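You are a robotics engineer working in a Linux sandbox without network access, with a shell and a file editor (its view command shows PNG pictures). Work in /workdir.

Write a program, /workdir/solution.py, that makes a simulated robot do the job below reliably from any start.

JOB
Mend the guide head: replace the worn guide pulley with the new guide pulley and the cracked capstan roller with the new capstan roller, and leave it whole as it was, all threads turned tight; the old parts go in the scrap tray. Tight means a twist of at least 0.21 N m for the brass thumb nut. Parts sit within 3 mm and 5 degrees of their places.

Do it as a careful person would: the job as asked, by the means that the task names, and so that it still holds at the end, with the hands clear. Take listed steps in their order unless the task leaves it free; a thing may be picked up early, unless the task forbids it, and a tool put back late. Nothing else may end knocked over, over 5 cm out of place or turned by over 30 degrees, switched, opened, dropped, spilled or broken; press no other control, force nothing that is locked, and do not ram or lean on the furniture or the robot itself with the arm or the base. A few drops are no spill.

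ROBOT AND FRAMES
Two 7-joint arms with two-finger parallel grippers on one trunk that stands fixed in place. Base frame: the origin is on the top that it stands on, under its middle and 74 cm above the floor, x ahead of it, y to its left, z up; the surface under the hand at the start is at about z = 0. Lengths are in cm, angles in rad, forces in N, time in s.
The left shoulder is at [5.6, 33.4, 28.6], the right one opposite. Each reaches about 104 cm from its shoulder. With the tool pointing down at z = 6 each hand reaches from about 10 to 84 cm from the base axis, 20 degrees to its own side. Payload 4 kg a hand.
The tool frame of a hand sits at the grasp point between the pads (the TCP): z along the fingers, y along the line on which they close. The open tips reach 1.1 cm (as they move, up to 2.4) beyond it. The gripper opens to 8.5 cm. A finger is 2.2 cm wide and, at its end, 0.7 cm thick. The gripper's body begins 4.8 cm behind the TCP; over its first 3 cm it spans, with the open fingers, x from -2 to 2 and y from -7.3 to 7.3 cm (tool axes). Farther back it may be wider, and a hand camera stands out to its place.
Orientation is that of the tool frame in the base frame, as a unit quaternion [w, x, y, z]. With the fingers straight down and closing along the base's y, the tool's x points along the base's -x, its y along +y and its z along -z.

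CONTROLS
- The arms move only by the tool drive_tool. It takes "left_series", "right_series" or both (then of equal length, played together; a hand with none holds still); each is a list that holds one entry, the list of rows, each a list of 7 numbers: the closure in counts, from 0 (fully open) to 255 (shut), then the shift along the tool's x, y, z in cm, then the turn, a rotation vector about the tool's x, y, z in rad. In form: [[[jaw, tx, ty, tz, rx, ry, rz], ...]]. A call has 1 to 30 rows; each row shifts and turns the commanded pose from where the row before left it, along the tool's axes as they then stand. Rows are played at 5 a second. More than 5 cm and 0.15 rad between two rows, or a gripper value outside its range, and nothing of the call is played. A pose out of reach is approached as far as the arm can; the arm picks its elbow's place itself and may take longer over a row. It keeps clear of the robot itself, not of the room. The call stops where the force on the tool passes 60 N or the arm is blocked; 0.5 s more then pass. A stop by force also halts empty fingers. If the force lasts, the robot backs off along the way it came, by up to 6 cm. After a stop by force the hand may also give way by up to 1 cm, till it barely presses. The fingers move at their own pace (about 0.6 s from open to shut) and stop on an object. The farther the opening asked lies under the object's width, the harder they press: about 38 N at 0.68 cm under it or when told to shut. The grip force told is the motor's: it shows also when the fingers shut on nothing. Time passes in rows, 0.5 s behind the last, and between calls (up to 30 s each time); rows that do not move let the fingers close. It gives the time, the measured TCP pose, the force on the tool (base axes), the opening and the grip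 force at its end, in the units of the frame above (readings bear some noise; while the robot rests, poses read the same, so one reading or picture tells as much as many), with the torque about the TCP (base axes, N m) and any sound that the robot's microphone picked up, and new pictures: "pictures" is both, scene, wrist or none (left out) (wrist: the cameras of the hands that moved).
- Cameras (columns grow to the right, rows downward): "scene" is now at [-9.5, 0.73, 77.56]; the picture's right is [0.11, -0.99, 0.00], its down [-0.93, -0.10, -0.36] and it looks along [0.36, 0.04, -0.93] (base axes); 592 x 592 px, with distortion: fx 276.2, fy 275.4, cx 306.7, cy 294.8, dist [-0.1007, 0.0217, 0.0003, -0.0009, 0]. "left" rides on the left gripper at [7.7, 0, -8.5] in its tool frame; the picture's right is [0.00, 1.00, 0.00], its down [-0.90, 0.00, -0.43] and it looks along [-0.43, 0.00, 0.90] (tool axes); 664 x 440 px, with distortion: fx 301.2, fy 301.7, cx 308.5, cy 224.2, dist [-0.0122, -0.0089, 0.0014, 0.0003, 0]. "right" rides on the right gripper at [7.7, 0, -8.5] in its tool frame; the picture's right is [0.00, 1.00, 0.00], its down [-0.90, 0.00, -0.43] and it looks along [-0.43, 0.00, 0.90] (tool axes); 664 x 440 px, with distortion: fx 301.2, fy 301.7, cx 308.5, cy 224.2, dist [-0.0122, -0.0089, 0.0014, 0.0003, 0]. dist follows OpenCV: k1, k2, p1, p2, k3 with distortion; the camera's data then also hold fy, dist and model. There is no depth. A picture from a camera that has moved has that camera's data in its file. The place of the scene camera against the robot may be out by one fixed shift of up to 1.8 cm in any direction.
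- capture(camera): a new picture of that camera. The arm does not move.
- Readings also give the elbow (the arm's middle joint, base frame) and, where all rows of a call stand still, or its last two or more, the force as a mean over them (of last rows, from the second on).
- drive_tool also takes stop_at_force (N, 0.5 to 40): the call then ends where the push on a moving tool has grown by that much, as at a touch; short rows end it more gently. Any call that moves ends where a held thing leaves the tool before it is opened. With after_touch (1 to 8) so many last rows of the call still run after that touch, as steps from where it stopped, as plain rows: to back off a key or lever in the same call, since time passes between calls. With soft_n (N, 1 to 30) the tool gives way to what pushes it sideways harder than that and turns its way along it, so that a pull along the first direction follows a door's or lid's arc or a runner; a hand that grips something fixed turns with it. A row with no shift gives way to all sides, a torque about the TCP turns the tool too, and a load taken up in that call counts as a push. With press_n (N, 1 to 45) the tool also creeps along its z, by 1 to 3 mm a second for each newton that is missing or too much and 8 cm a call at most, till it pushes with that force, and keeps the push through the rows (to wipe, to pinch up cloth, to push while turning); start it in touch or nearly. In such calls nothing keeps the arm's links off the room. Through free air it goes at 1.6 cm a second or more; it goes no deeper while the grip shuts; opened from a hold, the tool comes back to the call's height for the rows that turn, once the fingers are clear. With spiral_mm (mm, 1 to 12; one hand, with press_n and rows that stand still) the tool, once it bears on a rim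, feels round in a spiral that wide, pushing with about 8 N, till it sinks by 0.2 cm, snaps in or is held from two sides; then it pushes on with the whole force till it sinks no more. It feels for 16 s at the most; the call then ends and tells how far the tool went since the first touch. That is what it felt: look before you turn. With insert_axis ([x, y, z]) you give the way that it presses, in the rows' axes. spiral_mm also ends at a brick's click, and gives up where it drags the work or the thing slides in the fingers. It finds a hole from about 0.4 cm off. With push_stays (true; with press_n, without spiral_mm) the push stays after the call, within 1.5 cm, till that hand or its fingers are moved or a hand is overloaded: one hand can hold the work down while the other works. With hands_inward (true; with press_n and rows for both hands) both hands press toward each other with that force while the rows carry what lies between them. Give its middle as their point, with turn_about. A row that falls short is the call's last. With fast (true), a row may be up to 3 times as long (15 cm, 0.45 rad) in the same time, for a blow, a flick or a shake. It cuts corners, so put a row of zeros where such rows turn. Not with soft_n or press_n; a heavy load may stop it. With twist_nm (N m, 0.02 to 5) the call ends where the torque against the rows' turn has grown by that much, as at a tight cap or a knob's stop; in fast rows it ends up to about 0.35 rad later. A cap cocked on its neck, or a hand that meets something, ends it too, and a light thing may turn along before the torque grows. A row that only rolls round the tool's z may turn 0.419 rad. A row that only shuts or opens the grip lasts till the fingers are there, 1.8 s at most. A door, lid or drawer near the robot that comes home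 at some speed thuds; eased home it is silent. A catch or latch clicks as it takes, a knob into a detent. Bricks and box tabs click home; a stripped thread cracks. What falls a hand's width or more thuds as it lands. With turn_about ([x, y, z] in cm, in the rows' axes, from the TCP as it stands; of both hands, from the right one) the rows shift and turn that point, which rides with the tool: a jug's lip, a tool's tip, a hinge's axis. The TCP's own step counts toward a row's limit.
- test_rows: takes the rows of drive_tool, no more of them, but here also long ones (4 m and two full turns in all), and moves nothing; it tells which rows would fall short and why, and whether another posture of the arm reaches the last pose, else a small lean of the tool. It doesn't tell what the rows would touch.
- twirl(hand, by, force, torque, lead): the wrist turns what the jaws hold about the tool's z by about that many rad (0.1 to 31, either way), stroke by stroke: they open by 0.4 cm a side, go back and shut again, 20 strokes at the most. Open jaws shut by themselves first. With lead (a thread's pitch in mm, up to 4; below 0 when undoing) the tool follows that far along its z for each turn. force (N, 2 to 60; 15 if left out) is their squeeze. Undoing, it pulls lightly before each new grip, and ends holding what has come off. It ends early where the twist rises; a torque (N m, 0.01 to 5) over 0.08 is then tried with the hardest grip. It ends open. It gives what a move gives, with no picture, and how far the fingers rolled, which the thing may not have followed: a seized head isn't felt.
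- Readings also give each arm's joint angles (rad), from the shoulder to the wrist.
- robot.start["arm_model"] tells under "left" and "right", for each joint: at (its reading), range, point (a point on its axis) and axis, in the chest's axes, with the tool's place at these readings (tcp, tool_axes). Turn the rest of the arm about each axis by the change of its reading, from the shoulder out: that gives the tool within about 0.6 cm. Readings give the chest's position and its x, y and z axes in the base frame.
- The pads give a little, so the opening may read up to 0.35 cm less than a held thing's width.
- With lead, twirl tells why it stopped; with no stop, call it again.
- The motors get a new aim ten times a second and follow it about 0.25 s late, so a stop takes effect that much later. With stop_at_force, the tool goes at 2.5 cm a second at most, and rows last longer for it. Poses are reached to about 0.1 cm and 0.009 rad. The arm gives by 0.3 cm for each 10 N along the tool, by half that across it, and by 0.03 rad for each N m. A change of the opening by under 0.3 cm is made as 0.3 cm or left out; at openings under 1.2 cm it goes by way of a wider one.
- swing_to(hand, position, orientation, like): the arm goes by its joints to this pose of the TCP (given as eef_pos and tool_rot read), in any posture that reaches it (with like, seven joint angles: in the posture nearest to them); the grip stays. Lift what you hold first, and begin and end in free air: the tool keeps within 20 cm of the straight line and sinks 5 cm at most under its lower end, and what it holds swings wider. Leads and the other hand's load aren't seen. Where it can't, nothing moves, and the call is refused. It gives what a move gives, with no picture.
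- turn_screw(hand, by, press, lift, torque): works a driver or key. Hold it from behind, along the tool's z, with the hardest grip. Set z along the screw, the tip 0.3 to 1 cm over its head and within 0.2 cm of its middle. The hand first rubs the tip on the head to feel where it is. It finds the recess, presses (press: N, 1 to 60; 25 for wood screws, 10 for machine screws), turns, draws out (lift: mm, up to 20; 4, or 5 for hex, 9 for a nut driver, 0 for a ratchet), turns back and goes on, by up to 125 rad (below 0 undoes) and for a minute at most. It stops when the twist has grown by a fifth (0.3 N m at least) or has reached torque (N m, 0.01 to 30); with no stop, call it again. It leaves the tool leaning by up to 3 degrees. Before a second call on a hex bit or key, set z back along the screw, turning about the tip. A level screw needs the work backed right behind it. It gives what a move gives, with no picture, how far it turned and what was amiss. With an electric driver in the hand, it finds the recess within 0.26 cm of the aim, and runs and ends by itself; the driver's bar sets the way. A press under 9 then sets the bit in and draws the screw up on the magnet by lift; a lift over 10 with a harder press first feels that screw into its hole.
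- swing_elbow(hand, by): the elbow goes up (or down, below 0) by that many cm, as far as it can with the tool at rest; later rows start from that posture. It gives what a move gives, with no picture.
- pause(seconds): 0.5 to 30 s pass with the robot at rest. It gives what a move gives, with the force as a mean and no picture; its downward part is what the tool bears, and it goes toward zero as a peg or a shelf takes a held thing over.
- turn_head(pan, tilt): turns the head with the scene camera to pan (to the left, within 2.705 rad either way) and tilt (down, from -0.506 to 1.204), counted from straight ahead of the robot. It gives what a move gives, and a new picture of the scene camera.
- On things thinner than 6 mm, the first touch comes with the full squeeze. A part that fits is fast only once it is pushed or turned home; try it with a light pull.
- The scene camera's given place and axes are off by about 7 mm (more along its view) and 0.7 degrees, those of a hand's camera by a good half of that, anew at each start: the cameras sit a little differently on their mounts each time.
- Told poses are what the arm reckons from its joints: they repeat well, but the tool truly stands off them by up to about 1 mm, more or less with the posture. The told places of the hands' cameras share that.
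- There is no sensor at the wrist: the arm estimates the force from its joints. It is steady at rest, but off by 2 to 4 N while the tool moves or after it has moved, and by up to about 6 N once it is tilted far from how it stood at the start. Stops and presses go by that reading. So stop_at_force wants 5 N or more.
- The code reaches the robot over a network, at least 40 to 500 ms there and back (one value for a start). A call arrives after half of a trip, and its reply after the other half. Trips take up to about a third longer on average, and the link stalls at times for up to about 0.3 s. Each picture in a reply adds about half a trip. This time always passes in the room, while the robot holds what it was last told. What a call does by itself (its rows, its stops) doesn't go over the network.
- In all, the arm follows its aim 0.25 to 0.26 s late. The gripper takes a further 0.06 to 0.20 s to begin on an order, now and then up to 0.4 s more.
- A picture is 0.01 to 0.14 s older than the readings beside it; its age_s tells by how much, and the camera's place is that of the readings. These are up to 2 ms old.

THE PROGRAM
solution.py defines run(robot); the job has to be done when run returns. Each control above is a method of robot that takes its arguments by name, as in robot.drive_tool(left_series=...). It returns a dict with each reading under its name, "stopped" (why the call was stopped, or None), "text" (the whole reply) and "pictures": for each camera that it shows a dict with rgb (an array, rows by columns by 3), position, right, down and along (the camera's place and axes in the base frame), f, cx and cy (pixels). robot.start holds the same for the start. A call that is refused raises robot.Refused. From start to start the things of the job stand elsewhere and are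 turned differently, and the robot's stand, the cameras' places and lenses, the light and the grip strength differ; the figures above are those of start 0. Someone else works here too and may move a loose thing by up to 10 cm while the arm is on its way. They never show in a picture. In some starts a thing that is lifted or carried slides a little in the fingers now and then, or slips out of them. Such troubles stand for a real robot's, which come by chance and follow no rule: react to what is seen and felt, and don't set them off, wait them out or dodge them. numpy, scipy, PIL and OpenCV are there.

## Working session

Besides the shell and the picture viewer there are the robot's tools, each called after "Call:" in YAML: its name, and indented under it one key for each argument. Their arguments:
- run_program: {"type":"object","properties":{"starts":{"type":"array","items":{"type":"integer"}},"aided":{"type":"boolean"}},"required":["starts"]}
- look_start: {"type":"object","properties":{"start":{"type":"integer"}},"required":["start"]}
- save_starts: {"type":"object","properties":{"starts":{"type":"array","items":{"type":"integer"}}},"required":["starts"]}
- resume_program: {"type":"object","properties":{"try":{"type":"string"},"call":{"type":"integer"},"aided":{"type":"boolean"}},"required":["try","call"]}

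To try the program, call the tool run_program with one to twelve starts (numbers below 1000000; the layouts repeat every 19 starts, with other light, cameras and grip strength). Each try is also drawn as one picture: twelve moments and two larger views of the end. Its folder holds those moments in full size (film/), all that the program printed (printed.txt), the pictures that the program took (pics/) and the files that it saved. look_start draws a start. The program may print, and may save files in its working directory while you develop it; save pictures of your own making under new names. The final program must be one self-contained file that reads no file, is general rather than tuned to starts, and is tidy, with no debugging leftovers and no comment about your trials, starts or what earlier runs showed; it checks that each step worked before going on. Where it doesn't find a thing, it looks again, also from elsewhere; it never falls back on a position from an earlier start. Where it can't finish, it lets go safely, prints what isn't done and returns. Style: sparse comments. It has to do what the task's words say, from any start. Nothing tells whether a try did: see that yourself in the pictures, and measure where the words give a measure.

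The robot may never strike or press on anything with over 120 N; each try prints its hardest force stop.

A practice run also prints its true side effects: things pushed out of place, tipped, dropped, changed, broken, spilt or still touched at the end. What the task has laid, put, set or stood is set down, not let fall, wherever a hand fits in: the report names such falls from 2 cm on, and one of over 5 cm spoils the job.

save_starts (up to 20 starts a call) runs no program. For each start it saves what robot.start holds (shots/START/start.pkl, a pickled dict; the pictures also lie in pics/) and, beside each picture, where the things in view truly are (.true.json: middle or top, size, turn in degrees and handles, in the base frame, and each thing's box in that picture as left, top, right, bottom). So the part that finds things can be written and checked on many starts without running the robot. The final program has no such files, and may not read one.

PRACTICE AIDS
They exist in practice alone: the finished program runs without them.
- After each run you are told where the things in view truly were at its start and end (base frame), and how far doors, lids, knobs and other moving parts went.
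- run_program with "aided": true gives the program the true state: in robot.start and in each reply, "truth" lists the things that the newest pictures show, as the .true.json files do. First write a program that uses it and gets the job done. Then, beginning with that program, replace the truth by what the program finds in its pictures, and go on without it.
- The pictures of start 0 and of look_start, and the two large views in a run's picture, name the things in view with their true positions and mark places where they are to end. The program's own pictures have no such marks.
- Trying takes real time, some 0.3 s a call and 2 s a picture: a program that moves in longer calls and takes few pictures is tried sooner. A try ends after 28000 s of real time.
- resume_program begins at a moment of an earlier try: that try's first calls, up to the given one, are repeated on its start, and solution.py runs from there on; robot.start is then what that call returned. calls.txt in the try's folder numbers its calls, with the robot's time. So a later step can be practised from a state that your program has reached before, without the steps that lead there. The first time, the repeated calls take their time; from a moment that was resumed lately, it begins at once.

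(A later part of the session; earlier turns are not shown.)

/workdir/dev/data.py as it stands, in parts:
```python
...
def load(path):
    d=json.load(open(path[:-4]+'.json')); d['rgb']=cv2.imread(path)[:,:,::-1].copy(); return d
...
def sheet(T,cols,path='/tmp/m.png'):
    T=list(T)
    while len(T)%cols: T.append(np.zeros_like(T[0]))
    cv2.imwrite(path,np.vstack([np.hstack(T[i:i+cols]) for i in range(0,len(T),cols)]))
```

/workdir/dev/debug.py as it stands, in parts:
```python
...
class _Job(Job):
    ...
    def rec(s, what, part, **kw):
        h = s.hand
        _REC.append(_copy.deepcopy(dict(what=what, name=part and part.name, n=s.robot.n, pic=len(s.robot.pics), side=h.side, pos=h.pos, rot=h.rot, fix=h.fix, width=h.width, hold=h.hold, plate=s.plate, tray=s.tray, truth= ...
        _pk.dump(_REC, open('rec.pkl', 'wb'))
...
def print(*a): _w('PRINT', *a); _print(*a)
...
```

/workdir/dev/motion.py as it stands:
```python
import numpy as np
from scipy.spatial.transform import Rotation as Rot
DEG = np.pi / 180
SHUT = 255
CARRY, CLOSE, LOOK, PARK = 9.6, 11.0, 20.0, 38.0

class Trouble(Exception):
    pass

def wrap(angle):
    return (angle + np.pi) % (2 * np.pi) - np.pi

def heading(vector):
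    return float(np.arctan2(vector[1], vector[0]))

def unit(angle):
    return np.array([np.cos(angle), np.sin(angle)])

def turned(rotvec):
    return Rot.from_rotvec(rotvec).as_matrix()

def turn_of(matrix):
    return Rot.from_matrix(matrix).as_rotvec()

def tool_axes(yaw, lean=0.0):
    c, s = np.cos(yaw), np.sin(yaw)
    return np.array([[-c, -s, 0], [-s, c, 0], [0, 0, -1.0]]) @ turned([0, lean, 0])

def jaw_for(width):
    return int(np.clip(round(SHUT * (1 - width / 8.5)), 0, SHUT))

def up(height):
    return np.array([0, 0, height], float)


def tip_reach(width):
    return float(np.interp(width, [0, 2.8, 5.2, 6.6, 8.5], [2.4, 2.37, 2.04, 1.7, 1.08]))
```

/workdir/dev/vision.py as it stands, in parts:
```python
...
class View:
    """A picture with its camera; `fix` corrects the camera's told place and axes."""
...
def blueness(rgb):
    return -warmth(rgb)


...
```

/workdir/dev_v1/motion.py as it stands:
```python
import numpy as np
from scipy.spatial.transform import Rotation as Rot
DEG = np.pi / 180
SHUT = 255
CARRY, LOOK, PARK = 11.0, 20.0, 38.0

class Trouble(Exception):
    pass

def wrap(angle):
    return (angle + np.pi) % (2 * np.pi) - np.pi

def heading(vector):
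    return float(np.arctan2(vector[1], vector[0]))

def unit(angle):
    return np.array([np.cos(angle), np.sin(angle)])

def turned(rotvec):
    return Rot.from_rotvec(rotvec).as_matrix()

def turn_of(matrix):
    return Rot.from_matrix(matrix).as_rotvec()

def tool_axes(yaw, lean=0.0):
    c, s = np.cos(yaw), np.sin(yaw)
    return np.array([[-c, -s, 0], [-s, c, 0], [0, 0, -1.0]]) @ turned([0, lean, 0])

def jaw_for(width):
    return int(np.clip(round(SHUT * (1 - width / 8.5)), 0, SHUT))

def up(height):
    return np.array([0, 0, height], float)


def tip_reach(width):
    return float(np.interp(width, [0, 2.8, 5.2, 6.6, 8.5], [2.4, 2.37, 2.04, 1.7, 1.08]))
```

```bash
cd /workdir; grep -v undo runs/018_start20/log.txt | cut -c1-190 | sed -n '4,22p;62,110p'; echo; grep -v undo runs/018_start23/log.txt | cut -c1-190 | sed -n '4,50p'
```

```text
[23 47s] plate [30.51  9.96] 269.95 seat moved [0.   0.01]
[54 143s] pull False -0.70 0.70
[56 144s] set_down [26.01 -8.04  0.  ] 269.95 lean 0.15 []
[58 150s] inspect True [0.06 0.06 2.6 ] was [0.  0.  2.6] tilt [-0.36  0.6 ] q 0.92 w 2.69 err [ 0.08 -0.01  0.04] tilt 0 yaw -14.0
[64 161s] spot brass thumb nut True from z 12.00 [25.92 -8.03  0.  ] q 1.00 err [ 0.02 -0.03 -0.05] tilt 0 yaw -14.0
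[64 161s] STEP take off a thumb nut
[68 167s] plate [30.48  9.79] 270.06 seat moved [-0.05 -0.17]
[99 268s] pull False -0.50 0.60
[101 268s] set_down [16.98 15.79  0.  ] 270.06 lean -0.01 []
[103 274s] inspect True [0.16 0.04 2.6 ] was [0.  0.  2.6] tilt [-0.13  0.45] q 0.92 w 2.75 err [0.07 0.1  0.05] tilt 0 yaw -6.0
[109 284s] spot brass thumb nut True from z 11.99 [16.93 15.73  0.  ] q 1.00 err [ 0.03  0.03 -0.05] tilt 0 yaw -6.0
[109 284s] STEP take off the bridge bar
[115 292s] plate [30.52  9.72] 269.85 seat moved [ 0.04 -0.07]
[122 300s] set_down [41.02 -8.28  0.  ] 269.85 lean 0.16 []
[124 303s] inspect True [0.18 0.1  2.55] was [0.03 0.   2.55] tilt [-1.02 -2.49] q 0.58 w 2.40 err [0.   0.08 0.14] tilt 0 yaw -90.0
[130 312s] spot bridge bar True from z 17.09 [40.96 -8.35  0.  ] q 0.82 err [-0.04 -0.05  0.  ] tilt 0 yaw -90.0
[130 312s] STEP scrap the worn guide pulley
[135 320s] plate [30.53  9.72] 269.85 seat moved [0.01 0.  ]
[142 330s] set_down [28.34 31.77  0.4 ] -89.98 lean 0.00 []
[247 466s] study new guide pulley [ 15.41 -16.26   0.  ] 3 True q 0.82 [ 15.51 -16.24   1.1 ] [ 0. -0.  1.] fallen False err [ 0.01 -0.04  0.  ] tilt 0 yaw 56.0
[248 466s] grip right turn 0.00 lean -15.00 open 6.72 room 3.23 cost 0.73
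[250 471s] spot new guide pulley True from z 9.65 [ 15.55 -16.24   0.  ] q 0.79 err [ 0.05 -0.04  0.  ] tilt 0 yaw 56.0
[252 472s] spot new guide pulley True from z 5.59 [ 15.51 -16.25   0.  ] q 0.86 err [ 0.01 -0.05  0.  ] tilt 0 yaw 56.0
[254 475s] spot new guide pulley True from z 2.65 [ 15.54 -16.25   0.  ] q 0.96 err [ 0.04 -0.05  0.  ] tilt 0 yaw 56.0
[257 478s] set_down [ 30.61 -15.75   0.  ] 299.86 lean -15.03 []
[259 481s] inspect True [0.32 0.02 2.69] was [0.31 0.   2.69] tilt [-14.93   0.05] q 0.96 w 4.77 err [ 0.04  0.04 -0.02] tilt 0 yaw 86.0
[265 490s] spot new guide pulley True from z 12.06 [ 30.6  -15.69   0.  ] q 0.71 err [0.   0.01 0.  ] tilt 0 yaw 86.0
[267 492s] spot new guide pulley True from z 20.00 [ 30.59 -15.77   0.  ] q 0.80 err [-0.01 -0.07  0.  ] tilt 0 yaw 86.0
[268 492s] grip right turn 0.00 lean 0.00 open 6.72 room 4.18 cost 0.00
[270 495s] spot new guide pulley True from z 9.31 [ 30.62 -15.71   0.  ] q 0.79 err [ 0.02 -0.01  0.  ] tilt 0 yaw 86.0
[272 496s] spot new guide pulley True from z 5.41 [ 30.63 -15.73   0.  ] q 0.94 err [ 0.03 -0.03  0.  ] tilt 0 yaw 86.0
[274 498s] spot new guide pulley True from z 2.38 [ 30.64 -15.72   0.  ] q 0.94 err [ 0.04 -0.02  0.  ] tilt 0 yaw 86.0
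[278 504s] inspect True [0.06 0.07 2.4 ] was [0.06 0.   2.4 ] tilt [ 0.29 -0.13] q 0.91 w 4.72 err [ 0.06 -0.01 -0.03] tilt 1 yaw 87.0
[282 507s] hover [ 0.04 -0.    3.52]
[283 513s] push 0.01 [0.8 0.2 1.1] stopped in row 24 (right hand): the force on the tool changed by as much as was asked; the commanded pose now lies on the row's line, as far along as the t
[284 513s] inspect True [0.11 0.06 2.4 ] was [0.06 0.07 2.4 ] tilt [ 0.31 -0.04] q 0.80 w 4.72 err [-0.   -0.01  0.01] tilt 0 yaw 87.0
[284 513s] seated [0.   0.04 0.01] 0.21
[288 517s] check new guide pulley True q 0.76 err [-0.01 -0.05  0.  ] tilt 0 yaw 87.0
[288 517s] STEP refit the bridge bar
[292 520s] plate [30.58  9.71] 269.90 seat moved [-0.02 -0.04]
[294 524s] spot bridge bar True from z 19.93 [40.97 -8.37  0.  ] q 0.88 err [-0.03 -0.07  0.  ] tilt 0 yaw -90.0
[295 524s] grip right turn 0.00 lean 0.00 open 4.40 room 4.00 cost 0.00
[297 527s] spot bridge bar True from z 9.68 [40.99 -8.31  0.  ] q 0.73 err [-0.01 -0.01  0.  ] tilt 0 yaw -90.0
[299 528s] spot bridge bar False from z 4.30 [40.99 -8.31  0.  ]
PRINT mount bridge bar: it has been moved
[299 528s] RECOVER
[305 536s] plate [30.59  9.73] 269.86 seat moved [0.01 0.03]
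[307 539s] spot bridge bar True from z 19.97 [40.96 -8.39  0.  ] q 0.93 err [-0.04 -0.09  0.  ] tilt 0 yaw -90.0
[308 539s] grip right turn 0.00 lean 0.00 open 4.40 room 4.00 cost 0.00
[310 541s] spot bridge bar True from z 9.42 [40.99 -8.34  0.  ] q 0.80 err [-0.01 -0.04  0.  ] tilt 0 yaw -90.0
[312 542s] spot bridge bar False from z 4.37 [40.99 -8.34  0.  ]
PRINT mount bridge bar: it has been moved
[312 542s] RECOVER
[318 548s] plate [30.57  9.73] 269.96 seat moved [-0.02 -0.  ]
[320 552s] spot bridge bar True from z 20.05 [40.98 -8.33  0.  ] q 0.91 err [-0.02 -0.03  0.  ] tilt 0 yaw -90.0
[321 552s] grip right turn 0.00 lean 0.00 open 4.40 room 4.00 cost 0.00
[323 554s] spot bridge bar True from z 9.49 [40.93 -8.36  0.  ] q 0.77 err [-0.07 -0.06  0.  ] tilt 0 yaw -90.0
[325 555s] spot bridge bar False from z 4.36 [40.93 -8.36  0.  ]
PRINT mount bridge bar: it has been moved
[325 555s] RECOVER
[331 561s] plate [30.56  9.72] 269.82 seat moved [-0.01 -0.02]
[333 564s] spot bridge bar True from z 19.95 [40.99 -8.33  0.  ] q 0.90 err [-0.01 -0.03  0.  ] tilt 0 yaw -90.0
[334 564s] grip right turn 0.00 lean 0.00 open 4.40 room 4.00 cost 0.00
[336 566s] spot bridge bar True from z 9.55 [41.01 -8.35  0.  ] q 0.82 err [ 0.01 -0.05  0.  ] tilt 0 yaw -90.0
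[338 568s] spot bridge bar False from z 4.34 [41.01 -8.35  0.  ]
PRINT mount bridge bar: it has been moved
[338 568s] RECOVER
[344 574s] plate [30.56  9.72] 269.94 seat moved [-0.  0.]

[24 58s] plate [25.45 14.9 ] 269.94 seat moved [-0.01 -0.01]
[55 165s] pull False -0.20 0.62
[57 166s] set_down [37.45  1.4   0.  ] 269.94 lean -0.09 []
[59 173s] inspect True [-0.14 -0.05  2.6 ] was [0.  0.  2.6] tilt [0.1  0.22] q 0.88 w 2.75 err [-0.08 -0.05  0.03] tilt 0 yaw -24.0
[65 185s] spot brass thumb nut True from z 11.96 [37.46  1.41  0.  ] q 0.95 err [-0.04  0.01 -0.05] tilt 0 yaw -24.0
[65 185s] STEP take off a thumb nut
[69 195s] plate [25.45 14.76] 270.20 seat moved [-0.04 -0.15]
[100 309s] pull False -2.70 0.71
[102 310s] set_down [35.95 17.76  0.  ] 360.20 lean -0.05 []
[104 314s] inspect True [ 0.04 -0.1   2.6 ] was [0.  0.  2.6] tilt [-0.1   0.64] q 0.82 w 2.73 err [-0.05 -0.13 -0.01] tilt 1 yaw 78.0
[110 326s] spot brass thumb nut True from z 12.10 [35.93 17.82  0.  ] q 0.98 err [-0.07 -0.08 -0.05] tilt 0 yaw 78.0
[110 326s] STEP take off the bridge bar
[116 338s] plate [25.49 14.65] 270.17 seat moved [ 0.04 -0.11]
[123 348s] set_down [38.99 -9.35  0.  ] 240.17 lean 0.16 []
[125 352s] inspect True [ 0.06 -0.05  2.55] was [-0.04 -0.    2.55] tilt [0.43 1.25] q 0.68 w 2.40 err [0.   0.   0.01] tilt 0 yaw -120.0
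[131 364s] spot bridge bar False from z 17.02 [38.98 -9.35  0.  ]
PRINT set_aside bridge bar: it is not seen where it was put
[131 364s] RECOVER
[140 374s] study bridge bar [39.2  -9.11  0.  ] 3 False q 0 err [0.2  0.29 0.  ] tilt 0 yaw -120.0
[146 381s] study bridge bar [38.98 -9.35  0.  ] 6 False q 0 err [-0.02  0.05  0.  ] tilt 0 yaw -120.0
[156 401s] study bridge bar [56.06 23.65  0.  ] 3 False q 0 err [17.06 33.05  0.  ] tilt 0 yaw -120.0
[164 410s] study bridge bar [54.53 33.04  0.  ] 3 False q 0 err [15.53 42.44  0.  ] tilt 0 yaw -120.0
[174 431s] study bridge bar [55.02  7.35  0.  ] 3 True q 0.63 [39.31 -8.01  1.89] [ 0.09 -0.08  0.99] fallen True err [0.31 1.39 1.39] tilt 0 yaw -120.0
[183 449s] study bridge bar [39.01 -9.43  0.  ] 3 False q 0 err [ 0.01 -0.03  0.  ] tilt 0 yaw -120.0
[189 456s] study bridge bar [39.27 -7.97  1.39] 6 False q 0 err [0.27 1.43 1.39] tilt 0 yaw -120.0
[195 463s] study bridge bar [52.58 14.56  0.  ] 3 False q 0.00 err [13.58 23.96  0.  ] tilt 0 yaw -120.0
[205 486s] study bridge bar [53.11 17.25  0.  ] 3 False q 0.73 err [14.11 26.65  0.  ] tilt 0 yaw -120.0
[213 497s] study bridge bar [54.45  7.18  0.  ] 3 False q 0.18 err [15.45 16.58  0.  ] tilt 0 yaw -120.0
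[219 503s] study bridge bar [53.28 28.59  0.  ] 3 False q 0 err [14.28 37.99  0.  ] tilt 0 yaw -120.0
[232 541s] study bridge bar [58.46 25.99  0.  ] 3 False q 0 err [19.46 35.39  0.  ] tilt 0 yaw -120.0
[241 554s] study bridge bar [53.42 22.26  0.  ] 3 False q 0.00 err [14.42 31.66  0.  ] tilt 0 yaw -120.0
[249 564s] study bridge bar [42.05 -3.54  0.  ] 3 False q 0 err [3.05 5.86 0.  ] tilt 0 yaw -120.0
[259 577s] study bridge bar [55.67 11.05  0.  ] 3 False q 0 err [16.67 20.45  0.  ] tilt 0 yaw -120.0
PRINT set_aside bridge bar: it was not found
[259 577s] RECOVER
[268 590s] study bridge bar [40.24 -7.22  0.  ] 3 False q 0 err [1.24 2.18 0.  ] tilt 0 yaw -120.0
[274 597s] study bridge bar [39.27 -7.97  1.39] 6 False q 0 err [0.27 1.43 1.39] tilt 0 yaw -120.0
[284 618s] study bridge bar [39.07 -9.41  0.  ] 3 True q 0.91 [38.99 -9.47  0.5 ] [0. 0. 1.] fallen False err [-0.01 -0.07  0.  ] tilt 0 yaw -120.0
[284 618s] STEP scrap the worn guide pulley
[289 628s] plate [25.48 14.65] 270.12 seat moved [-0.02 -0.  ]
[296 640s] set_down [23.21 36.96  0.4 ] 269.85 lean 12.00 []
[298 643s] inspect True [-0.7  -0.02  3.94] was [-0.25  0.    2.55] tilt [11.22 -0.15] q 0.97 w 4.67 err [-0.02 -0.   -0.05] tilt 1 yaw -90.0
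[304 653s] spot worn guide pulley True from z 12.02 [23.21 37.    0.4 ] q 0.81 err [-0.09 -0.1   0.  ] tilt 0 yaw -90.0
[306 656s] STEP scrap the cracked capstan roller
[313 666s] plate [25.49 14.66] 270.14 seat moved [0.01 0.01]
[320 678s] set_down [28.63 41.38  0.4 ] 269.93 lean 22.00 []
[322 681s] inspect True [-0.39  0.01  2.68] was [-0.43  0.    2.68] tilt [21.36  0.03] q 1.00 w 5.08 err [-0.07 -0.01 -0.01] tilt 0 yaw -90.0
```

```bash
cd /workdir; cat >> dev/data.py <<'E'
def recs(run):
    """records with the files of the pictures taken up to each"""
    R=pickle.load(open(f'/workdir/runs/{run}/rec.pkl','rb'))
    files=sorted((f for f in glob.glob(f'/workdir/runs/{run}/pics/*.png') if '/000_' not in f),key=lambda f:int(f.split('/')[-1].split('_')[0]))
    for r in R: r['files']=files[max(0,r['pic']-3):r['pic']]; r['file']=files[r['pic']-1]; r['run']=run
    return R
E
cat > /tmp/t.py <<'E'
from data import *
from vision import *
T=[]
R=[r for r in recs('018_start23') if r['name']=='bridge bar']
print([(r['what'],r['n']) for r in R])
R2=[r for r in recs('018_start20') if r['name']=='bridge bar']
for f,fix in [(R[1]['file'],R[1]['fix']),(R[2]['files'][0],R[1]['fix']),(R[2]['files'][2],R[1]['fix']),(R2[4]['file'],R2[4]['fix'])]:
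    v=View(load(f),fix); T.append(cv2.imread(f))
    b=blueness(v.rgb); T.append(cv2.applyColorMap(np.clip(b*255/0.6,0,255).astype(np.uint8),cv2.COLORMAP_JET))
sheet([cv2.resize(t,None,fx=0.7,fy=0.7) for t in T],4)
E
dev/py /tmp/t.py
```

```text
[('inspect', 125), ('spot', 131), ('study', 140), ('study', 146), ('study', 156), ('study', 164), ('study', 174), ('study', 183), ('study', 189), ('study', 195), ('study', 205), ('study', 213), ('study', 219), ('study', 232), ('study', 241), ('study', 249), ('study', 259), ('study', 268), ('study', 274), ('study', 284), ('spot', 408), ('study', 414), ('study', 420), ('spot', 424), ('spot', 427), ('spot', 434), ('spot', 437), ('spot', 444), ('spot', 447), ('spot', 454), ('spot', 457), ('spot', 464), ('spot', 467), ('spot', 474), ('spot', 477), ('spot', 484), ('spot', 487), ('spot', 494), ('spot', 497)]
```

View /tmp/m.png

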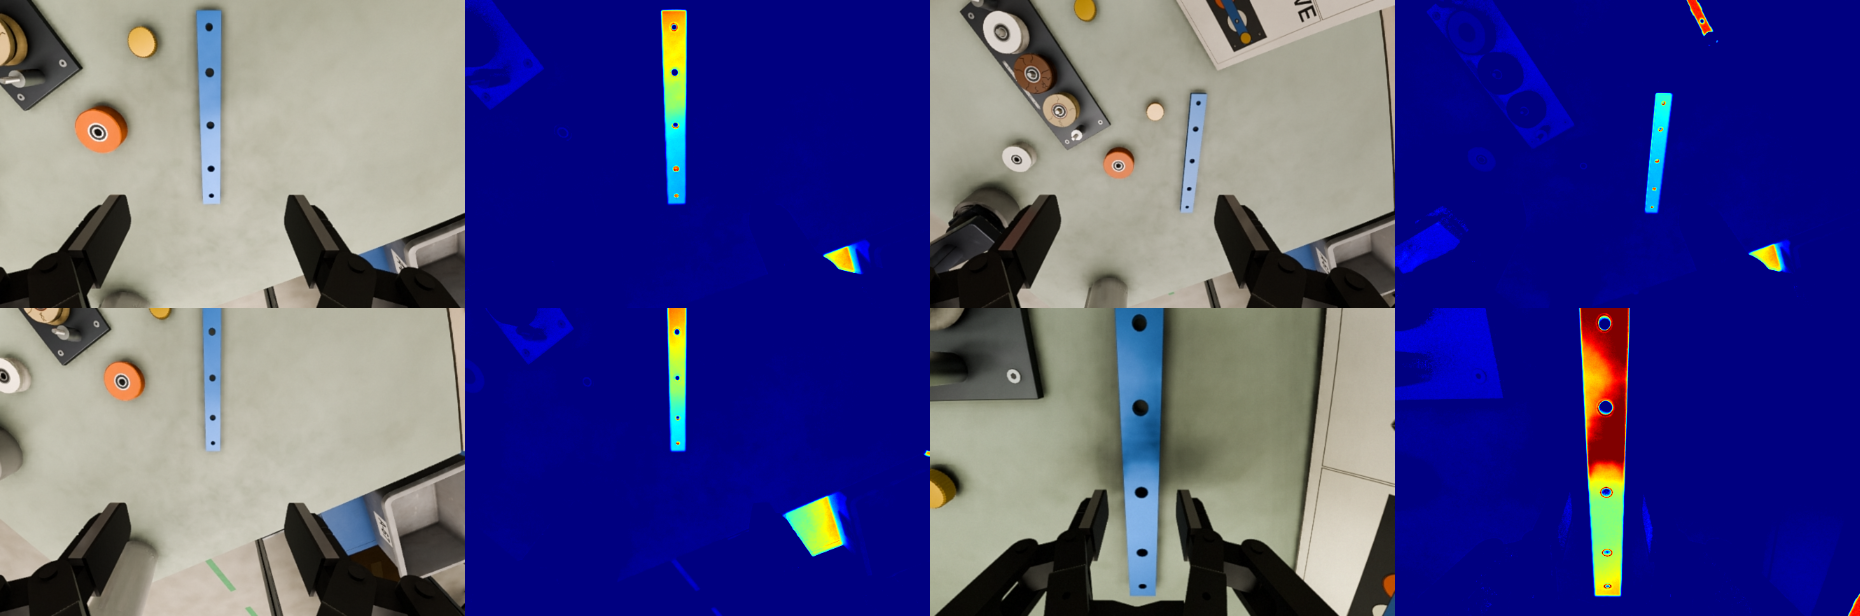

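```bash
cd /workdir/dev; wc -l *.py; cat motion.py hand.py
```

```text
   22 build.py
   32 data.py
   86 debug.py
   27 geo.py
  155 hand.py
  865 job.py
   57 lib0.py
   72 lib1.py
   19 lint.py
   10 mont.py
   37 motion.py
  431 vision.py
 1813 total
import numpy as np
from scipy.spatial.transform import Rotation as Rot
DEG = np.pi / 180
SHUT = 255
CARRY, CLOSE, LOOK, PARK = 9.6, 11.0, 20.0, 38.0

class Trouble(Exception):
    pass

def wrap(angle):
    return (angle + np.pi) % (2 * np.pi) - np.pi

def heading(vector):
    return float(np.arctan2(vector[1], vector[0]))

def unit(angle):
    return np.array([np.cos(angle), np.sin(angle)])

def turned(rotvec):
    return Rot.from_rotvec(rotvec).as_matrix()

def turn_of(matrix):
    return Rot.from_matrix(matrix).as_rotvec()

def tool_axes(yaw, lean=0.0):
    c, s = np.cos(yaw), np.sin(yaw)
    return np.array([[-c, -s, 0], [-s, c, 0], [0, 0, -1.0]]) @ turned([0, lean, 0])

def jaw_for(width):
    return int(np.clip(round(SHUT * (1 - width / 8.5)), 0, SHUT))

def up(height):
    return np.array([0, 0, height], float)


def tip_reach(width):
    return float(np.interp(width, [0, 2.8, 5.2, 6.6, 8.5], [2.4, 2.37, 2.04, 1.7, 1.08]))
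from vision import *


class Hand:
    """One arm. `aim` is the pose it was last sent to, `pos` and `rot` are what it reads."""

    def __init__(self, robot, side):
        self.robot, self.side = robot, side
        model = robot.start['arm_model'][side]
        self.shoulder = np.add(model['point'][0][:2], robot.start['chest position'][:2])
        self.sense = -np.sign(np.dot(model['axis'][6], model['tool_axes'][2]))
        self.fix = np.zeros(6)
        self.held = self.hold = self.span = None
        self.note(robot.start)
        self.jaw = jaw_for(self.width)
        self.trim(1.0)

    def note(self, reply):
        self.reply = reply
        self.pos = np.array(reply[self.side + '_eef_pos'], float)
        self.rot = Rot.from_quat(np.roll(reply[self.side + '_tool_rot'], -1)).as_matrix()
        self.width = reply[self.side + '_width']
        self.force = np.array(reply[self.side + '_force'])
        self.moment = np.array(reply[self.side + '_moment'])
        self.wrist = reply[self.side + '_joint angles'][6]

    def trim(self, share=0.6):
        """Counts a share of the arm's lag as part of its aim, so that the next move takes it out."""
        if share == 1.0:
            self.aim, self.aim_rot = self.pos.copy(), self.rot.copy()
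        else:
            self.aim = self.aim + share * (self.pos - self.aim)
            self.aim_rot = turned(share * turn_of(self.rot @ self.aim_rot.T)) @ self.aim_rot

    def attitude(self):
        yaw = heading(self.aim_rot[:2, 1]) - np.pi / 2
        fingers = tool_axes(yaw).T @ self.aim_rot[:, 2]
        return yaw, float(np.arctan2(fingers[0], fingers[2]))

    def radius(self, point):
        return np.linalg.norm(np.asarray(point)[..., :2] - self.shoulder, axis=-1)

    def wrist_for(self, point, yaw):
        return wrap(np.pi + self.sense * (yaw - heading(point[:2] - self.shoulder)))

    def yaw_for(self, point, wrist):
        return heading(point[:2] - self.shoulder) + self.sense * (wrist - np.pi)

    def rows(self, poses):
        rows, pos, rot = [], self.aim, self.aim_rot
        for next_pos, next_rot in poses:
            rows.append([self.jaw, *(rot.T @ (next_pos - pos)), *turn_of(rot.T @ next_rot)])
            pos, rot = next_pos, next_rot
        return rows

    def still(self, count=1):
        return [[self.jaw, 0, 0, 0, 0, 0, 0]] * count

    def series(self, rows):
        return {self.side + '_series': [[[float(value) for value in row] for row in rows]]}

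    def drive(self, rows, **options):
        """Plays rows; gives the reason if they were stopped."""
        for first in range(0, len(rows), 30):
            batch = rows[first:first + 30]
            self.note(self.robot.drive_tool(**self.series(batch), **options))
            if self.reply['stopped'] or 'press_n' in options:
                self.trim(1.0)
            else:
                for row in batch:
                    self.aim = self.aim + self.aim_rot @ row[1:4]
                    self.aim_rot = self.aim_rot @ turned(row[4:])
            if self.held and self.width < self.span - 0.6:
                raise Trouble('it slipped out of the fingers')
            if self.reply['stopped']:
                return self.reply['stopped']
        return None

    def line(self, target, rot=None, step=3.0, start=None):
        pos, first = start or (self.aim, self.aim_rot)
        turn = np.zeros(3) if rot is None else turn_of(rot @ first.T)
        count = int(np.ceil(max(np.linalg.norm(target - pos) / step, np.linalg.norm(turn) / 0.14, 1)))
        return [(pos + (target - pos) * k, turned(turn * k) @ first) for k in np.arange(1, count + 1) / count]

    def route(self, target, yaw, lean=0.0, height=CARRY):
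        """Up, across at a safe height without passing close to the shoulder or the wrist's stop, and down."""
        height = max(self.aim[2], target[2], height)
        first, last = np.append(self.aim[:2], height), np.append(target[:2], height)
        poses = [(self.aim, self.aim_rot)] + (self.line(first) if height > self.aim[2] + 0.3 else [])
        start_yaw, start_lean = self.attitude()
        rough = heading(last[:2] - self.shoulder) - heading(first[:2] - self.shoulder) \
            + self.sense * (self.wrist_for(last, yaw) - self.wrist)
        swing = rough + wrap(yaw - start_yaw - rough)
        nearest = min(self.radius(first), self.radius(last), 30)
        count = int(np.ceil(max(np.linalg.norm(last - first) / 3.3, np.hypot(swing, lean - start_lean) / 0.13, 1)))
        for k in np.arange(1, count + 1) / count:
            point = first + k * (last - first)
            point[:2] = self.shoulder + (point[:2] - self.shoulder) * max(1, nearest / self.radius(point))
            rot = tool_axes(start_yaw + k * swing, start_lean + k * (lean - start_lean))
            poses += self.line(point, rot, 4.0, poses[-1])
        return poses[1:] + (self.line(target, start=poses[-1]) if height > target[2] + 0.01 else [])

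    def reaches(self, poses):
        stride = int(np.ceil(len(poses) / 30))
        rows = self.rows(poses[::-1][::stride][::-1])
        return 'short' not in self.robot.test_rows(**self.series(rows))['text']

    def follow(self, poses):
        stopped = self.drive(self.rows(poses))
        if stopped:
            raise Trouble(f'the arm was stopped: {stopped}')
        if np.linalg.norm(self.pos - self.aim) > 0.7 or np.linalg.norm(turn_of(self.rot.T @ self.aim_rot)) > 3 * DEG:
            self.trim(1.0)
            raise Trouble('the arm fell short')

    def travel(self, target, yaw, lean=0.0, height=CARRY):
        self.trim()
        self.follow(self.route(np.array(target, float), yaw, lean, height))

    def shift(self, target, rot=None):
        self.trim()
        self.follow(self.line(target, rot))

    def feel(self, target, step=0.17, force=6):
        """Creeps to a point; tells whether something stopped the hand on the way."""
        return bool(self.drive(self.rows(self.line(target, step=step)), stop_at_force=force))

    def rise(self, height=CARRY):
        if self.aim[2] < height - 0.3:
            self.follow(self.line(np.append(self.aim[:2], height), step=2.0))

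    def roll(self, angle, lift=0.0, per_row=0.4):
        """Rows that roll the upright hand, anticlockwise as seen from above."""
        count = int(np.ceil(abs(angle) / per_row))
        return [[self.jaw, 0, 0, -lift / count, 0, 0, -angle / count] for _ in range(count)]

    def orbit(self, angle, pivot):
        """Rows that turn the hand about an upright axis, anticlockwise as seen from above."""
        turns = [turned(up(angle * k / 30)) for k in range(1, 31)]
        return self.rows([(pivot + turn @ (self.aim - pivot), turn @ self.aim_rot) for turn in turns])

    def set_jaws(self, jaw):
        self.jaw = jaw
        self.drive(self.still())

    def look(self):
        return View(self.robot.capture(camera=self.side)['pictures'][self.side], self.fix)

    def park(self):
        spot = np.append(self.shoulder + 36 * unit(np.sign(self.shoulder[1]) * 50 * DEG), PARK)
        if not 25 < self.radius(self.aim) < 62:
            between = self.shoulder + (self.aim[:2] - self.shoulder) / self.radius(self.aim) * 30 \
                * (1 if self.radius(self.aim) < 30 else 2)
            self.travel(np.append(between, max(self.aim[2], LOOK)), self.attitude()[0])
        self.travel(spot, self.yaw_for(spot, np.clip(self.wrist, -1.5, 1.5)))
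```

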